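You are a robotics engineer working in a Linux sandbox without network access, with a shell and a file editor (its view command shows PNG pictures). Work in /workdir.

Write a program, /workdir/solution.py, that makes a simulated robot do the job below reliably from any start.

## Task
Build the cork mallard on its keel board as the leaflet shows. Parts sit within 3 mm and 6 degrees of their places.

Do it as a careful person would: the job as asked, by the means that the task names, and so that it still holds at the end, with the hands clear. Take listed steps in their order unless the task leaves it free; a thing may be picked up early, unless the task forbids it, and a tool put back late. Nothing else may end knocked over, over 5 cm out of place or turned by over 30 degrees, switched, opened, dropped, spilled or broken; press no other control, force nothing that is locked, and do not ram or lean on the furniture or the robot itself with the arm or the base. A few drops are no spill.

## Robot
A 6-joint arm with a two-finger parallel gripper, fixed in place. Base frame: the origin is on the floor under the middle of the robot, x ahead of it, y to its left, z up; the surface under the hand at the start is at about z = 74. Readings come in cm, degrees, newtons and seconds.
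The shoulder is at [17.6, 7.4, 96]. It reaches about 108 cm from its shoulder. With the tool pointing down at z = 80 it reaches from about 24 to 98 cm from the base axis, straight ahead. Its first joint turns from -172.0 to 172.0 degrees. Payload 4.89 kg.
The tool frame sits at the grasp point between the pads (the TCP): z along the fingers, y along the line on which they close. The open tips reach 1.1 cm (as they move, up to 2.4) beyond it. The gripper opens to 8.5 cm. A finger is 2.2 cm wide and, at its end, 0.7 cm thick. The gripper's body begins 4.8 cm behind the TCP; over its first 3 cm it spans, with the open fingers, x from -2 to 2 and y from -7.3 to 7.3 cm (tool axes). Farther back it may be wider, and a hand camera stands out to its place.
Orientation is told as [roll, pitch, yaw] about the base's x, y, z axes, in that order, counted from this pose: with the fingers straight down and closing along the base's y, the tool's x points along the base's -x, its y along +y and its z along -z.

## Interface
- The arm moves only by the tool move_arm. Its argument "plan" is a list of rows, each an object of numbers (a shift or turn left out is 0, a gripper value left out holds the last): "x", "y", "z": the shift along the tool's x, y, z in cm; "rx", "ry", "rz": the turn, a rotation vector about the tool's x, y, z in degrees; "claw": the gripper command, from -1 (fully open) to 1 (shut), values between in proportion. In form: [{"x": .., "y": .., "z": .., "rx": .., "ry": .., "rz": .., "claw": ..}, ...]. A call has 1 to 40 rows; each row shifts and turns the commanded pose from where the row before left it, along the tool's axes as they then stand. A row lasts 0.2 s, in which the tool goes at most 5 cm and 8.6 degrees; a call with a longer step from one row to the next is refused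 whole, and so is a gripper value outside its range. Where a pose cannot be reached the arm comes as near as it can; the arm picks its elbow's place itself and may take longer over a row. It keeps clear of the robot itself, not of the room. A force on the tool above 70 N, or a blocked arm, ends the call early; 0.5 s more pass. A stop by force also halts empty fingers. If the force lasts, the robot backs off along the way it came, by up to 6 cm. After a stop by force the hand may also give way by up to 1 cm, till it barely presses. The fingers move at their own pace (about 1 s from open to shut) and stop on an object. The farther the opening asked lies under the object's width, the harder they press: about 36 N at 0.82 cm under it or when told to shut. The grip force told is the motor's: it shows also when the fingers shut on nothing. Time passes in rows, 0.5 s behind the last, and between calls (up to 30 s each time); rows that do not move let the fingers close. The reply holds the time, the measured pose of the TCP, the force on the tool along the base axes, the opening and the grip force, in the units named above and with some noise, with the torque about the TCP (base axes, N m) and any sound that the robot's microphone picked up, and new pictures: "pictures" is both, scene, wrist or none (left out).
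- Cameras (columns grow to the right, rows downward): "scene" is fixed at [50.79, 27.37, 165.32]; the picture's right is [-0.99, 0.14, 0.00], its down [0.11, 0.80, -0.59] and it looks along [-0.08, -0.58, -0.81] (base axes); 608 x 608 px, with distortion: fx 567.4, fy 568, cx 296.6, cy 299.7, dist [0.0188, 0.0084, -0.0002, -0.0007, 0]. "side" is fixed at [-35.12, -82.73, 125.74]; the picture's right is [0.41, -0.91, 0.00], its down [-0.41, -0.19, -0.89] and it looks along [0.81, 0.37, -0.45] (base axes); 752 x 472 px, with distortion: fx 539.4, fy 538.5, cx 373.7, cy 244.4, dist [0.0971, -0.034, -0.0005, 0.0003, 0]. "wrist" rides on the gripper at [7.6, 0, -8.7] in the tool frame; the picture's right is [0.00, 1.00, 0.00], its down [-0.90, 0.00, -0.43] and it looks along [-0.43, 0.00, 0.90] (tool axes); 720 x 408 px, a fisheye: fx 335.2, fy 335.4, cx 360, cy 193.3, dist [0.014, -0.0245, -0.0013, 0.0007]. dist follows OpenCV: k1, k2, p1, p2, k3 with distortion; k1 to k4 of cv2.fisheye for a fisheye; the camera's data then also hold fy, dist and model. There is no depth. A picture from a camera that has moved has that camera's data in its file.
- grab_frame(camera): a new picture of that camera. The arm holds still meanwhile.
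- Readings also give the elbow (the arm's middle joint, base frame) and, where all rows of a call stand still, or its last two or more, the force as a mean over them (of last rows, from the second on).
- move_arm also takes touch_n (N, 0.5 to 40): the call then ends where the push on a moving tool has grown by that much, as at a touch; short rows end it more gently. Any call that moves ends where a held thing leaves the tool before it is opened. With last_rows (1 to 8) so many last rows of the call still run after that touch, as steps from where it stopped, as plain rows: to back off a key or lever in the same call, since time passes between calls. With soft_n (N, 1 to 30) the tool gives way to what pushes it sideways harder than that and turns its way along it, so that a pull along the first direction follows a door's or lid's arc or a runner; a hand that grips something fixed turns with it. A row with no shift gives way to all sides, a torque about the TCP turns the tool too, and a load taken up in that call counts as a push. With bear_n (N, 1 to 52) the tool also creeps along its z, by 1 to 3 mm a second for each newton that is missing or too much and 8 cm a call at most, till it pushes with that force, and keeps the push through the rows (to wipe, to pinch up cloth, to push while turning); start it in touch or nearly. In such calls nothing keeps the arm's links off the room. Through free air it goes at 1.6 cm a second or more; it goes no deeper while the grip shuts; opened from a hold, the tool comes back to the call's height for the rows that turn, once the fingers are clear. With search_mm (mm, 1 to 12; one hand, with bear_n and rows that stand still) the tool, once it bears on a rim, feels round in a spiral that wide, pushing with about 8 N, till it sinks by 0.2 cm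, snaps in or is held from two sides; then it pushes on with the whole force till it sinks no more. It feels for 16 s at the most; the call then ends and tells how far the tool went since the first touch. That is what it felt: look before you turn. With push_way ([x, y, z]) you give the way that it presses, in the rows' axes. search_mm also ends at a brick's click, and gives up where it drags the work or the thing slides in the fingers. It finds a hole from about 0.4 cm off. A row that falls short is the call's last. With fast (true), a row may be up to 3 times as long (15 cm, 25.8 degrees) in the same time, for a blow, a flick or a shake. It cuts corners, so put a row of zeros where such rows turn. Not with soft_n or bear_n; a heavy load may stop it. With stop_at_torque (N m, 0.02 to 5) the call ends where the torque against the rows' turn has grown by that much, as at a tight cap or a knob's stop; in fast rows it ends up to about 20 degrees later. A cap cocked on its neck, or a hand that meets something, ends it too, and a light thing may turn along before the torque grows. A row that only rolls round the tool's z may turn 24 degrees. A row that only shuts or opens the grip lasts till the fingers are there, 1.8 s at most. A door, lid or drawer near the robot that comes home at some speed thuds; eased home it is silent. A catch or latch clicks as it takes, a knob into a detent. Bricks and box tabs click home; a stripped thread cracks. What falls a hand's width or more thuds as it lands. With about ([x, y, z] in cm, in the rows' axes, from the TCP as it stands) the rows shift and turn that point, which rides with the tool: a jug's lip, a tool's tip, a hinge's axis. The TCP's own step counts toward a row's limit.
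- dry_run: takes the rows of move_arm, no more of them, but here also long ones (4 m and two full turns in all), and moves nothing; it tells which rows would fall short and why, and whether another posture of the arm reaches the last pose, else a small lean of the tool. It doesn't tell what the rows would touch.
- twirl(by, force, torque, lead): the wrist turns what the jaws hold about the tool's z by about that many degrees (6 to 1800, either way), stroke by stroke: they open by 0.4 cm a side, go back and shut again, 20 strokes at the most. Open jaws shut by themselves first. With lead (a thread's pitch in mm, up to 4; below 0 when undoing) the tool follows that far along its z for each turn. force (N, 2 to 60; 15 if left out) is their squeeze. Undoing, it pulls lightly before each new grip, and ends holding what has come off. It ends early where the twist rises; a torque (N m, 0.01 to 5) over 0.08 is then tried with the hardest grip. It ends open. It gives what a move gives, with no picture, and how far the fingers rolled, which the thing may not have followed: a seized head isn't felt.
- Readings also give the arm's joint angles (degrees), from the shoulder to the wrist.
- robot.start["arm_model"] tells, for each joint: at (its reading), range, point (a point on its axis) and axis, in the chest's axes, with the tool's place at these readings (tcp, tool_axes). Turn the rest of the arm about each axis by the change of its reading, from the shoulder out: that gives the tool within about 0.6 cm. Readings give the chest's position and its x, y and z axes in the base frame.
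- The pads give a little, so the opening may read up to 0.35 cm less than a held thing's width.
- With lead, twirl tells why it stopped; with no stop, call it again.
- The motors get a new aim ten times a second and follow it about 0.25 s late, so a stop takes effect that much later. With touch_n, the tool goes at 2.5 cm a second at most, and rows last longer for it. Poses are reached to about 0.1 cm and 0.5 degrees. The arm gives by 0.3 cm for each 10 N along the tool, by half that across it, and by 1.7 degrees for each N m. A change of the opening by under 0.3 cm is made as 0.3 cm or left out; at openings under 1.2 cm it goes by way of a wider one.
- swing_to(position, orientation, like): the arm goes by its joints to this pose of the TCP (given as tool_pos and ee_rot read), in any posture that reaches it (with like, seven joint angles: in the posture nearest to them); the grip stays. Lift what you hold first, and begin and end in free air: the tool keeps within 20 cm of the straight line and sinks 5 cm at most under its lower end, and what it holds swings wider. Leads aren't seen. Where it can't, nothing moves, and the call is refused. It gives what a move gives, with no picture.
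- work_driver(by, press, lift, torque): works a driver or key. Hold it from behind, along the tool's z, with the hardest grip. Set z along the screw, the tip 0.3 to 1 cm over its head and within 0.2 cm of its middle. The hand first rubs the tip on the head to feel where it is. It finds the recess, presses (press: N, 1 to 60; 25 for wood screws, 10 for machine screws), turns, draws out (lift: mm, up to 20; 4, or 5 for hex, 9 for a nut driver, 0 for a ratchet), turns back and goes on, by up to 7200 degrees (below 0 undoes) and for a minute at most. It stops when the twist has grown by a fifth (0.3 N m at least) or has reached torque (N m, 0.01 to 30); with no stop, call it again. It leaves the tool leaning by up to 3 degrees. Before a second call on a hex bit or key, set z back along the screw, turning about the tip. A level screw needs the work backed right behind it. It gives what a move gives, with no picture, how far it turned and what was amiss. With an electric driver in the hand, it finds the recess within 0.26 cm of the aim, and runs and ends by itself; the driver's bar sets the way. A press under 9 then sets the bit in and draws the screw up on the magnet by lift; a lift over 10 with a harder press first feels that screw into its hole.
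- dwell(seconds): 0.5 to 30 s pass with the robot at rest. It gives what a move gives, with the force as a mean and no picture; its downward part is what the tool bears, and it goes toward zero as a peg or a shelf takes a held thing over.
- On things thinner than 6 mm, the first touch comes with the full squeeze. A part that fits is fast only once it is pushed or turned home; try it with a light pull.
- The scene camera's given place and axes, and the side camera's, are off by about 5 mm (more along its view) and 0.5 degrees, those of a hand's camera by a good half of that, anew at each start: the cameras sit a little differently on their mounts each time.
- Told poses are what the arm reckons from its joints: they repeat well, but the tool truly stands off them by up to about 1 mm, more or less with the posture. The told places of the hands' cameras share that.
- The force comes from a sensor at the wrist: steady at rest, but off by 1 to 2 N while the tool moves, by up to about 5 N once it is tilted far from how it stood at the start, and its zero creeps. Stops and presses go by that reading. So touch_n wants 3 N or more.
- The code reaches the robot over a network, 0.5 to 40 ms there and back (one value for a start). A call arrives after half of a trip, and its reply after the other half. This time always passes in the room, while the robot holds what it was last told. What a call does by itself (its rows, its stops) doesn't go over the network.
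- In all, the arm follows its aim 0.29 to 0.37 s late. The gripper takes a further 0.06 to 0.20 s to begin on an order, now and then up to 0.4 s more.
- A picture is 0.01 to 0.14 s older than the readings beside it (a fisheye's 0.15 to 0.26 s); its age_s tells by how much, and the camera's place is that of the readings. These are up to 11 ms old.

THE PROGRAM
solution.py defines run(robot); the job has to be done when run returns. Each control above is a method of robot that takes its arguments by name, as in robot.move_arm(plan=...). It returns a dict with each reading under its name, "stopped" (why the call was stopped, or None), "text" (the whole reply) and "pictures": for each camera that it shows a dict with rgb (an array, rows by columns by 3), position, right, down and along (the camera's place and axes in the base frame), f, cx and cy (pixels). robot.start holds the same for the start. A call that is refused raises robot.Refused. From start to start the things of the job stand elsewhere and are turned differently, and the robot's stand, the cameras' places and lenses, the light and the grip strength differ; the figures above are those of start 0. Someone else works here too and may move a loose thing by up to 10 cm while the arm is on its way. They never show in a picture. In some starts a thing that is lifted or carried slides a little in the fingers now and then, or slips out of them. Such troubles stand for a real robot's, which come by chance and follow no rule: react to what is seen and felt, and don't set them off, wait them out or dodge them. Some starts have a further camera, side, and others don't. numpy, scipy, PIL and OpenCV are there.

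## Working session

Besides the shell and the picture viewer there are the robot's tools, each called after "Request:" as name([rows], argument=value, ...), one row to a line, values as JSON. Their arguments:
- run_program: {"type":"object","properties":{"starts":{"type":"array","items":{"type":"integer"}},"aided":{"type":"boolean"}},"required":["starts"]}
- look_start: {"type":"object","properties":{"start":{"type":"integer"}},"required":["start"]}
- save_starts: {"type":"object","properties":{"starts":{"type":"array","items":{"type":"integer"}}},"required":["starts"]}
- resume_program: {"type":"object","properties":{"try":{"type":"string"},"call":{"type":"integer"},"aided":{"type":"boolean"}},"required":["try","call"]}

Start 0 reads:
clock: 0.0
tool_pos: [44.29, -35.26, 106.22]
ee_rot: [-0.1, -0.1, 0.0]
contact_force: [0.0, 0.0, 0.0]
ft_torque: [0.0, 0.0, 0.0]
gripper_width: 8.5
finger_force: 0.0
joint angles: [-57.5, 2.5, 0.0, 99.3, 102.0, 90.0, -57.5]
elbow: [7.6, -1.19, 138.5]
chest position: [0.0, -0.02, 96.0]
chest axes: [[1.0, 0.0, 0.0], [0.0, 1.0, 0.0], [0.0, 0.0, 1.0]]
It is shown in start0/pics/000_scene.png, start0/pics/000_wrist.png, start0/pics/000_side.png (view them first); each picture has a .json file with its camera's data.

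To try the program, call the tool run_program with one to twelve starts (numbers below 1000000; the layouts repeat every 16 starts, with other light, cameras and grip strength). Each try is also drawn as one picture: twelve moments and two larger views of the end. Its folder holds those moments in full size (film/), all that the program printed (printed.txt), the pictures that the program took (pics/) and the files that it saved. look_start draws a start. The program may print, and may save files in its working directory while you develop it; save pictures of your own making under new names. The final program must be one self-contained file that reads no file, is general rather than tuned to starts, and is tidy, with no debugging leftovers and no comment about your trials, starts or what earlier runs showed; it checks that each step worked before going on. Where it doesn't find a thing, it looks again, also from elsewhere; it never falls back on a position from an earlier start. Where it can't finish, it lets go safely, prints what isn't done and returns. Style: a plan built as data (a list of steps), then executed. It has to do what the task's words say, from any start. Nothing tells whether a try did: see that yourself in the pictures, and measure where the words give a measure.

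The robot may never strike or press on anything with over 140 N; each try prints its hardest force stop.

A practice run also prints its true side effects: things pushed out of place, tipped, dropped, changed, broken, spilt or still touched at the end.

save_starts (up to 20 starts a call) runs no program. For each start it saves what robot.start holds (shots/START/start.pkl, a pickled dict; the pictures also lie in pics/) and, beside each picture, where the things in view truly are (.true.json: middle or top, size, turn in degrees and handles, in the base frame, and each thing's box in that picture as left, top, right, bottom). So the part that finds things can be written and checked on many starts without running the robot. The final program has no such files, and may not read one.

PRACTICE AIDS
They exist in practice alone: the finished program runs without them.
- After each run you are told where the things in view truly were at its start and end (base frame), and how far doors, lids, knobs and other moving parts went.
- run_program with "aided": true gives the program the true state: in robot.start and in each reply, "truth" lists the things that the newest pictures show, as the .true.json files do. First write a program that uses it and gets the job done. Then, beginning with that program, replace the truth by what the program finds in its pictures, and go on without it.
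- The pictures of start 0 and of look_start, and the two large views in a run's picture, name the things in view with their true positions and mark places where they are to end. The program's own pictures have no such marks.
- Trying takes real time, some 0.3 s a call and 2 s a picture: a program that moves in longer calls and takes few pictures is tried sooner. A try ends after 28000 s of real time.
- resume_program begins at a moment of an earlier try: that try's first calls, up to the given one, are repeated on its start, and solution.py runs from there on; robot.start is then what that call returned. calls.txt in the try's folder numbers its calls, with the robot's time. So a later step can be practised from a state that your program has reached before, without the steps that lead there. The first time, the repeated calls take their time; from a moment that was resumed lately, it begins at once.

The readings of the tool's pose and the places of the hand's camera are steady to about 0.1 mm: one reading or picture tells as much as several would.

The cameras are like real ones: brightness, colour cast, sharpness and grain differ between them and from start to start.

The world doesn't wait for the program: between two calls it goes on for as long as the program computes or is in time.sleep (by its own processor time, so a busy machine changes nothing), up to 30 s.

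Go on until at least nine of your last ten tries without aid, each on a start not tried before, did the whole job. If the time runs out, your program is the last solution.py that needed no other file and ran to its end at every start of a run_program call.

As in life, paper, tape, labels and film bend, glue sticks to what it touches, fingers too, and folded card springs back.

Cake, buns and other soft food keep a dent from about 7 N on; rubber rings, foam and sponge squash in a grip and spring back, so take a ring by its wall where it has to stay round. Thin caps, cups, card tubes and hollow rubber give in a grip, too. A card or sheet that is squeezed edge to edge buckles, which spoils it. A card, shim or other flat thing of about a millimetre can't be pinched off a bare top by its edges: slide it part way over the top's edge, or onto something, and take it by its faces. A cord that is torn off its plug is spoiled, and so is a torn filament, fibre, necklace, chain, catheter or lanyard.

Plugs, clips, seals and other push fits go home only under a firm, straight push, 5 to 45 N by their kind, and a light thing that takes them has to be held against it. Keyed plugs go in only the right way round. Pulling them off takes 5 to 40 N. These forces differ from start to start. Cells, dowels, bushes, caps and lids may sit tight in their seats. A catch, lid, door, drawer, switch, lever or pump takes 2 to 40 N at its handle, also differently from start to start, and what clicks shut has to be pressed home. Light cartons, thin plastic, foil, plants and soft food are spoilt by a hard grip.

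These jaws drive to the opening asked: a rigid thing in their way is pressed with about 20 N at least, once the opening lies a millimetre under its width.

```bash
cd /workdir; ls -laR . | head -50; for f in start0/pics/*.json; do echo $f; cat $f; echo; done; nproc; python3 -V; pip list 2>/dev/null
```

```text
.:
total 16
drwxr-xr-x  4 agent agent 4096 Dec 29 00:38 .
drwxr-xr-x 22 root  root  4096 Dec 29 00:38 ..
drwxr-xr-x  2 agent agent 4096 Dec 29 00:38 pics
drwxr-xr-x  3 agent agent 4096 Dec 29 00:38 start0

./pics:
total 8
drwxr-xr-x 2 agent agent 4096 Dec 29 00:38 .
drwxr-xr-x 4 agent agent 4096 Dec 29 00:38 ..

./start0:
total 12
drwxr-xr-x 3 agent agent 4096 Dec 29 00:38 .
drwxr-xr-x 4 agent agent 4096 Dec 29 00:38 ..
drwxr-xr-x 2 agent agent 4096 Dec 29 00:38 pics

./start0/pics:
total 1440
drwxr-xr-x 2 agent agent   4096 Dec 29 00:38 .
drwxr-xr-x 3 agent agent   4096 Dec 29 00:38 ..
-rw-r--r-- 1 agent agent    275 Jan  1  1970 000_scene.json
-rw-r--r-- 1 agent agent 554397 Jan  1  1970 000_scene.png
-rw-r--r-- 1 agent agent    276 Jan  1  1970 000_side.json
-rw-r--r-- 1 agent agent 441228 Jan  1  1970 000_side.png
-rw-r--r-- 1 agent agent    271 Jan  1  1970 000_wrist.json
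-rw-r--r-- 1 agent agent 452995 Jan  1  1970 000_wrist.png
start0/pics/000_scene.json
{"position": [50.79, 27.37, 165.32], "right": [-0.9906, 0.1367, 0.0], "down": [0.1106, 0.8015, -0.5876], "along": [-0.0803, -0.5821, -0.8091], "f": 567.4, "cx": 296.6, "cy": 299.7, "fy": 568.0, "dist": [0.0188, 0.0084, -0.0002, -0.0007, 0], "model": "radial", "age_s": 0.112}
start0/pics/000_side.json
{"position": [-35.12, -82.73, 125.74], "right": [0.4127, -0.9109, 0.0], "down": [-0.4113, -0.1864, -0.8922], "along": [0.8127, 0.3682, -0.4516], "f": 539.4, "cx": 373.7, "cy": 244.4, "fy": 538.5, "dist": [0.0971, -0.034, -0.0005, 0.0003, 0], "model": "radial", "age_s": 0.068}
start0/pics/000_wrist.json
{"position": [36.67, -35.27, 114.86], "right": [0.0003, 1.0, -0.0016], "down": [0.9017, 0.0004, 0.4323], "along": [0.4323, -0.0017, -0.9017], "f": 335.2, "cx": 360.0, "cy": 193.3, "fy": 335.4, "dist": [0.014, -0.0245, -0.0013, 0.0007], "model": "fisheye", "age_s": 0.223}
2
Python 3.13.15
```

View /workdir/start0/pics/000_scene.png

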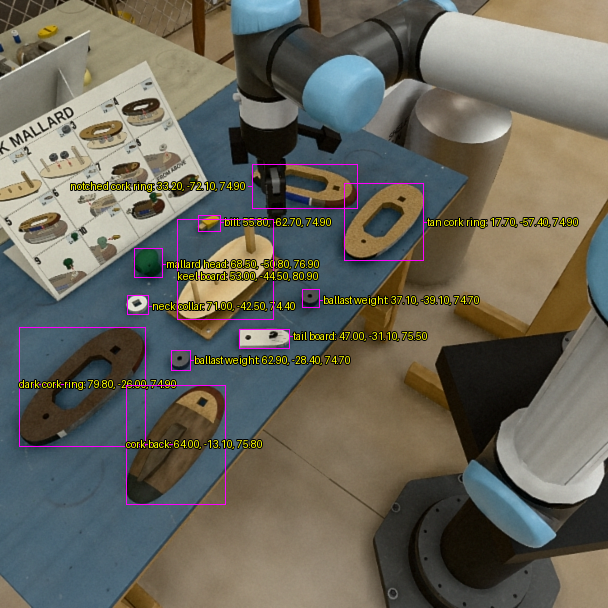

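View /workdir/start0/pics/000_wrist.png

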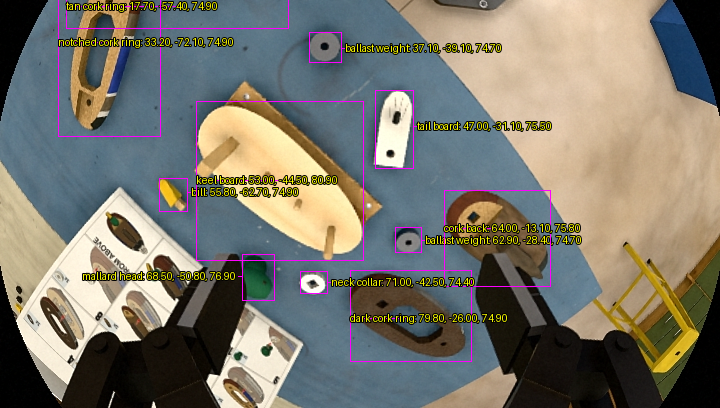

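View /workdir/start0/pics/000_side.png

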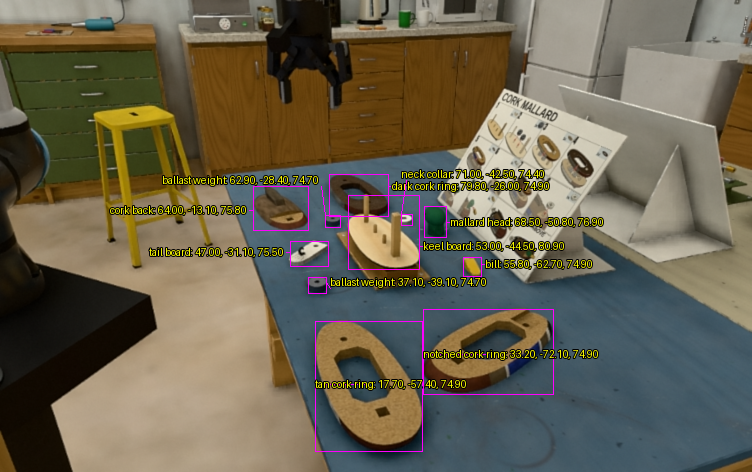

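Request:
save_starts(starts=[0,1,2,3,4,5,6,7,8,9,10,11,12,13,14,15])

```text
shots/0: start.pkl, pics/000_scene.true.json, pics/000_wrist.true.json, pics/000_side.true.json
shots/1: start.pkl, pics/000_scene.true.json, pics/000_wrist.true.json, pics/000_side.true.json
shots/2: start.pkl, pics/000_scene.true.json, pics/000_wrist.true.json, pics/000_side.true.json
shots/3: start.pkl, pics/000_scene.true.json, pics/000_wrist.true.json, pics/000_side.true.json
shots/4: start.pkl, pics/000_scene.true.json, pics/000_wrist.true.json, pics/000_side.true.json
shots/5: start.pkl, pics/000_scene.true.json, pics/000_wrist.true.json, pics/000_side.true.json
shots/6: start.pkl, pics/000_scene.true.json, pics/000_wrist.true.json, pics/000_side.true.json
shots/7: start.pkl, pics/000_scene.true.json, pics/000_wrist.true.json, pics/000_side.true.json
shots/8: start.pkl, pics/000_scene.true.json, pics/000_wrist.true.json, pics/000_side.true.json
shots/9: start.pkl, pics/000_scene.true.json, pics/000_wrist.true.json, pics/000_side.true.json
shots/10: start.pkl, pics/000_scene.true.json, pics/000_wrist.true.json, pics/000_side.true.json
shots/11: start.pkl, pics/000_scene.true.json, pics/000_wrist.true.json, pics/000_side.true.json
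shots/12: start.pkl, pics/000_scene.true.json, pics/000_wrist.true.json, pics/000_side.true.json
shots/13: start.pkl, pics/000_scene.true.json, pics/000_wrist.true.json, pics/000_side.true.json
shots/14: start.pkl, pics/000_scene.true.json, pics/000_wrist.true.json, pics/000_side.true.json
shots/15: start.pkl, pics/000_scene.true.json, pics/000_wrist.true.json, pics/000_side.true.json
```

```bash
cd /workdir; ls -R shots | head -40; python3 -c "
import numpy, scipy, cv2, PIL; print(numpy.__version__, scipy.__version__, cv2.__version__, PIL.__version__)"; free -g; python3 -c "import matplotlib" ; which gcc g++
```

```text
shots:
0
1
10
11
12
13
14
15
2
3
4
5
6
7
8
9

shots/0:
pics
start.pkl

shots/0/pics:
000_scene.json
000_scene.png
000_scene.true.json
000_side.json
000_side.png
000_side.true.json
000_wrist.json
000_wrist.png
000_wrist.true.json

shots/1:
pics
start.pkl

shots/1/pics:
000_scene.json
000_scene.png
2.3.5 1.16.1 4.12.0 12.3.0
               total        used        free      shared  buff/cache   available
Mem:               3           0           3           0           0           3
Swap:              0           0           0Traceback (most recent call last):
  File "<string>", line 1, in <module>
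    import matplotlib
ModuleNotFoundError: No module named 'matplotlib'
which: no gcc in (/usr/local/sbin:/usr/local/bin:/usr/sbin:/usr/bin:/sbin:/bin)
which: no g++ in (/usr/local/sbin:/usr/local/bin:/usr/sbin:/usr/bin:/sbin:/bin)
```

```bash
cd /workdir; cat shots/0/pics/000_scene.true.json; echo; python3 -c "
import pickle
s=pickle.load(open('shots/0/start.pkl','rb'))
for k,v in s.items():
    if k=='pictures':
        for c,p in v.items(): print(c,{a:(b.shape if a=='rgb' else b) for a,b in p.items()})
    else: print(k,v)
"
```

```text
{"time_s": 0.0, "things": [{"name": "ballast weight", "centre": [62.9, -28.4, 74.7], "size": [3.4, 3.2, 1.4], "yaw": -105.0, "tilt": 0, "foot_top_z": [74.0, 75.4], "box": [171, 350, 190, 370]}, {"name": "ballast weight", "centre": [37.1, -39.1, 74.7], "size": [3.4, 3.2, 1.4], "yaw": 10.0, "tilt": 0, "foot_top_z": [74.0, 75.4], "box": [302, 289, 319, 307]}, {"name": "tan cork ring", "centre": [17.7, -57.4, 74.9], "size": [25.7, 11.1, 1.8], "yaw": -135.0, "tilt": 0, "foot_top_z": [74.0, 75.8], "box": [344, 183, 423, 260]}, {"name": "dark cork ring", "centre": [79.8, -26.0, 74.9], "size": [26.0, 11.2, 1.7], "yaw": -133.0, "tilt": 0, "foot_top_z": [74.0, 75.7], "box": [19, 327, 145, 446]}, {"name": "notched cork ring", "centre": [33.2, -72.1, 74.9], "size": [25.1, 10.8, 1.7], "yaw": 154.0, "tilt": 0, "foot_top_z": [74.0, 75.7], "box": [252, 164, 357, 208]}, {"name": "tail board", "centre": [47.0, -31.1, 75.5], "size": [9.4, 3.6, 3.0], "yaw": -7.0, "tilt": 0, "foot_top_z": [74.0, 77.0], "box": [239, 329, 289, 348]}, {"name": "cork back", "centre": [64.0, -13.1, 75.8], "size": [22.3, 9.6, 3.6], "yaw": -127.0, "tilt": 0, "foot_top_z": [74.0, 77.6], "box": [126, 385, 225, 504]}, {"name": "neck collar", "centre": [71.0, -42.5, 74.4], "size":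 [3.9, 3.9, 0.9], "yaw": 29.0, "tilt": 0, "foot_top_z": [74.0, 74.9], "box": [127, 295, 148, 314]}, {"name": "mallard head", "centre": [68.5, -50.8, 76.9], "size": [5.5, 3.9, 5.8], "yaw": 54.0, "tilt": 0, "foot_top_z": [74.0, 79.8], "box": [134, 248, 162, 277]}, {"name": "bill", "centre": [55.8, -62.7, 74.9], "size": [5.5, 2.1, 1.8], "yaw": -140.0, "tilt": 0, "foot_top_z": [74.0, 75.8], "box": [198, 215, 220, 231]}, {"name": "keel board", "centre": [53.0, -44.5, 80.9], "size": [24.4, 10.5, 11.8], "yaw": -135.0, "tilt": 0, "foot_top_z": [75.0, 86.8], "box": [177, 219, 273, 319]}]}
stopped None
text clock: 0.0
tool_pos: [44.29, -35.26, 106.22]
ee_rot: [-0.1, -0.1, 0.0]
contact_force: [0.0, 0.0, 0.0]
ft_torque: [0.0, 0.0, 0.0]
gripper_width: 8.5
finger_force: 0.0
joint angles: [-57.5, 2.5, 0.0, 99.3, 102.0, 90.0, -57.5]
elbow: [7.6, -1.19, 138.5]
chest position: [0.0, -0.02, 96.0]
chest axes: [[1.0, 0.0, 0.0], [0.0, 1.0, 0.0], [0.0, 0.0, 1.0]]
clock 0.0
tool_pos [44.29, -35.26, 106.22]
ee_rot [-0.1, -0.1, 0.0]
contact_force [0.0, 0.0, 0.0]
ft_torque [0.0, 0.0, 0.0]
gripper_width 8.5
finger_force 0.0
joint angles [-57.5, 2.5, 0.0, 99.3, 102.0, 90.0, -57.5]
elbow [7.6, -1.19, 138.5]
chest position [0.0, -0.02, 96.0]
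chest axes [[1.0, 0.0, 0.0], [0.0, 1.0, 0.0], [0.0, 0.0, 1.0]]
scene {'position': array([ 50.79,  27.37, 165.32]), 'right': array([-0.9906,  0.1367,  0.    ]), 'down': array([ 0.1106,  0.8015, -0.5876]), 'along': array([-0.0803, -0.5821, -0.8091]), 'f': 567.4, 'cx': 296.6, 'cy': 299.7, 'fy': 568.0, 'dist': array([ 0.0188,  0.0084, -0.0002, -0.0007,  0.    ]), 'model': 'radial', 'age_s': 0.112, 'rgb': (608, 608, 3)}
wrist {'position': array([ 36.67, -35.27, 114.86]), 'right': array([ 3.0e-04,  1.0e+00, -1.6e-03]), 'down': array([9.017e-01, 4.000e-04, 4.323e-01]), 'along': array([ 0.4323, -0.0017, -0.9017]), 'f': 335.2, 'cx': 360.0, 'cy': 193.3, 'fy': 335.4, 'dist': array([ 0.014 , -0.0245, -0.0013,  0.0007]), 'model': 'fisheye', 'age_s': 0.223, 'rgb': (408, 720, 3)}
side {'position': array([-35.12, -82.73, 125.74]), 'right': array([ 0.4127, -0.9109,  0.    ]), 'down': array([-0.4113, -0.1864, -0.8922]), 'along': array([ 0.8127,  0.3682, -0.4516]), 'f': 539.4, 'cx': 373.7, 'cy': 244.4, 'fy': 538.5, 'dist': array([ 0.0971, -0.034 , -0.0005,  0.0003,  0.    ]), 'model': 'radial', 'age_s': 0.068, 'rgb': (472, 752, 3)}
arm_model {'at': [-57.54, 2.55, 0.0, 99.31, 102.01, 90.0, -57.54], 'range': [[-170.0, 170.0], [-95.0, 112.0], [0.0, 0.0], [2.0, 164.0], [-66.0, 273.0], [-170.0, 170.0], [-175.0, 175.0]], 'point': [[6.0, 0.0, 0.0], [17.64, 7.41, 0.0], [17.64, 7.41, 0.0], [7.61, -1.22, 42.46], [28.19, -33.59, 34.4], [38.91, -26.77, 34.4], [44.29, -35.23, 24.43]], 'axis': [[0.0, 0.0, 1.0], [0.8438, 0.5367, 0.0], [0.0, 0.0, 0.0], [0.8438, 0.5367, 0.0], [-0.8438, -0.5367, 0.0], [-0.5367, 0.8438, -0.0026], [0.0013, -0.0022, -1.0]], 'slides': [False, False, False, False, False, False, False], 'tcp': [44.31, -35.27, 10.22], 'tool_axes': [[-1.0, -0.0001, -0.0013], [-0.0001, 1.0, -0.0022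], [0.0013, -0.0022, -1.0]]}
```

```bash
cd /workdir; mkdir -p v; python3 -c "
import cv2,numpy as np
for cam in ['scene','wrist','side']:
  for h in range(2):
    ims=[cv2.imread(f'shots/{i}/pics/000_{cam}.png') for i in range(8*h,8*h+8)]
    print([i.shape for i in ims])
    H=max(i.shape[0] for i in ims);W=max(i.shape[1] for i in ims)
    ims=[cv2.copyMakeBorder(i,0,H-i.shape[0],0,W-i.shape[1],0) for i in ims]
    if cam=='scene': m=np.vstack([np.hstack(ims[:4]),np.hstack(ims[4:])])
    else: m=np.vstack([np.hstack(ims[2*k:2*k+2]) for k in range(4)])
    cv2.imwrite(f'v/{cam}{h}.png',m)
"
```

```text
[(608, 608, 3), (608, 608, 3), (608, 608, 3), (608, 608, 3), (608, 608, 3), (608, 608, 3), (608, 608, 3), (608, 608, 3)]
[(608, 608, 3), (608, 608, 3), (608, 608, 3), (608, 608, 3), (608, 608, 3), (608, 608, 3), (608, 608, 3), (608, 608, 3)]
[(408, 720, 3), (408, 720, 3), (408, 720, 3), (408, 720, 3), (408, 720, 3), (408, 720, 3), (408, 720, 3), (408, 720, 3)]
[(408, 720, 3), (408, 720, 3), (408, 720, 3), (408, 720, 3), (408, 720, 3), (408, 720, 3), (408, 720, 3), (408, 720, 3)]
[(472, 752, 3), (472, 752, 3), (472, 752, 3), (472, 752, 3), (472, 752, 3), (472, 752, 3), (472, 752, 3), (472, 752, 3)]
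[(472, 752, 3), (472, 752, 3), (472, 752, 3), (472, 752, 3), (472, 752, 3), (472, 752, 3), (472, 752, 3), (472, 752, 3)]
```

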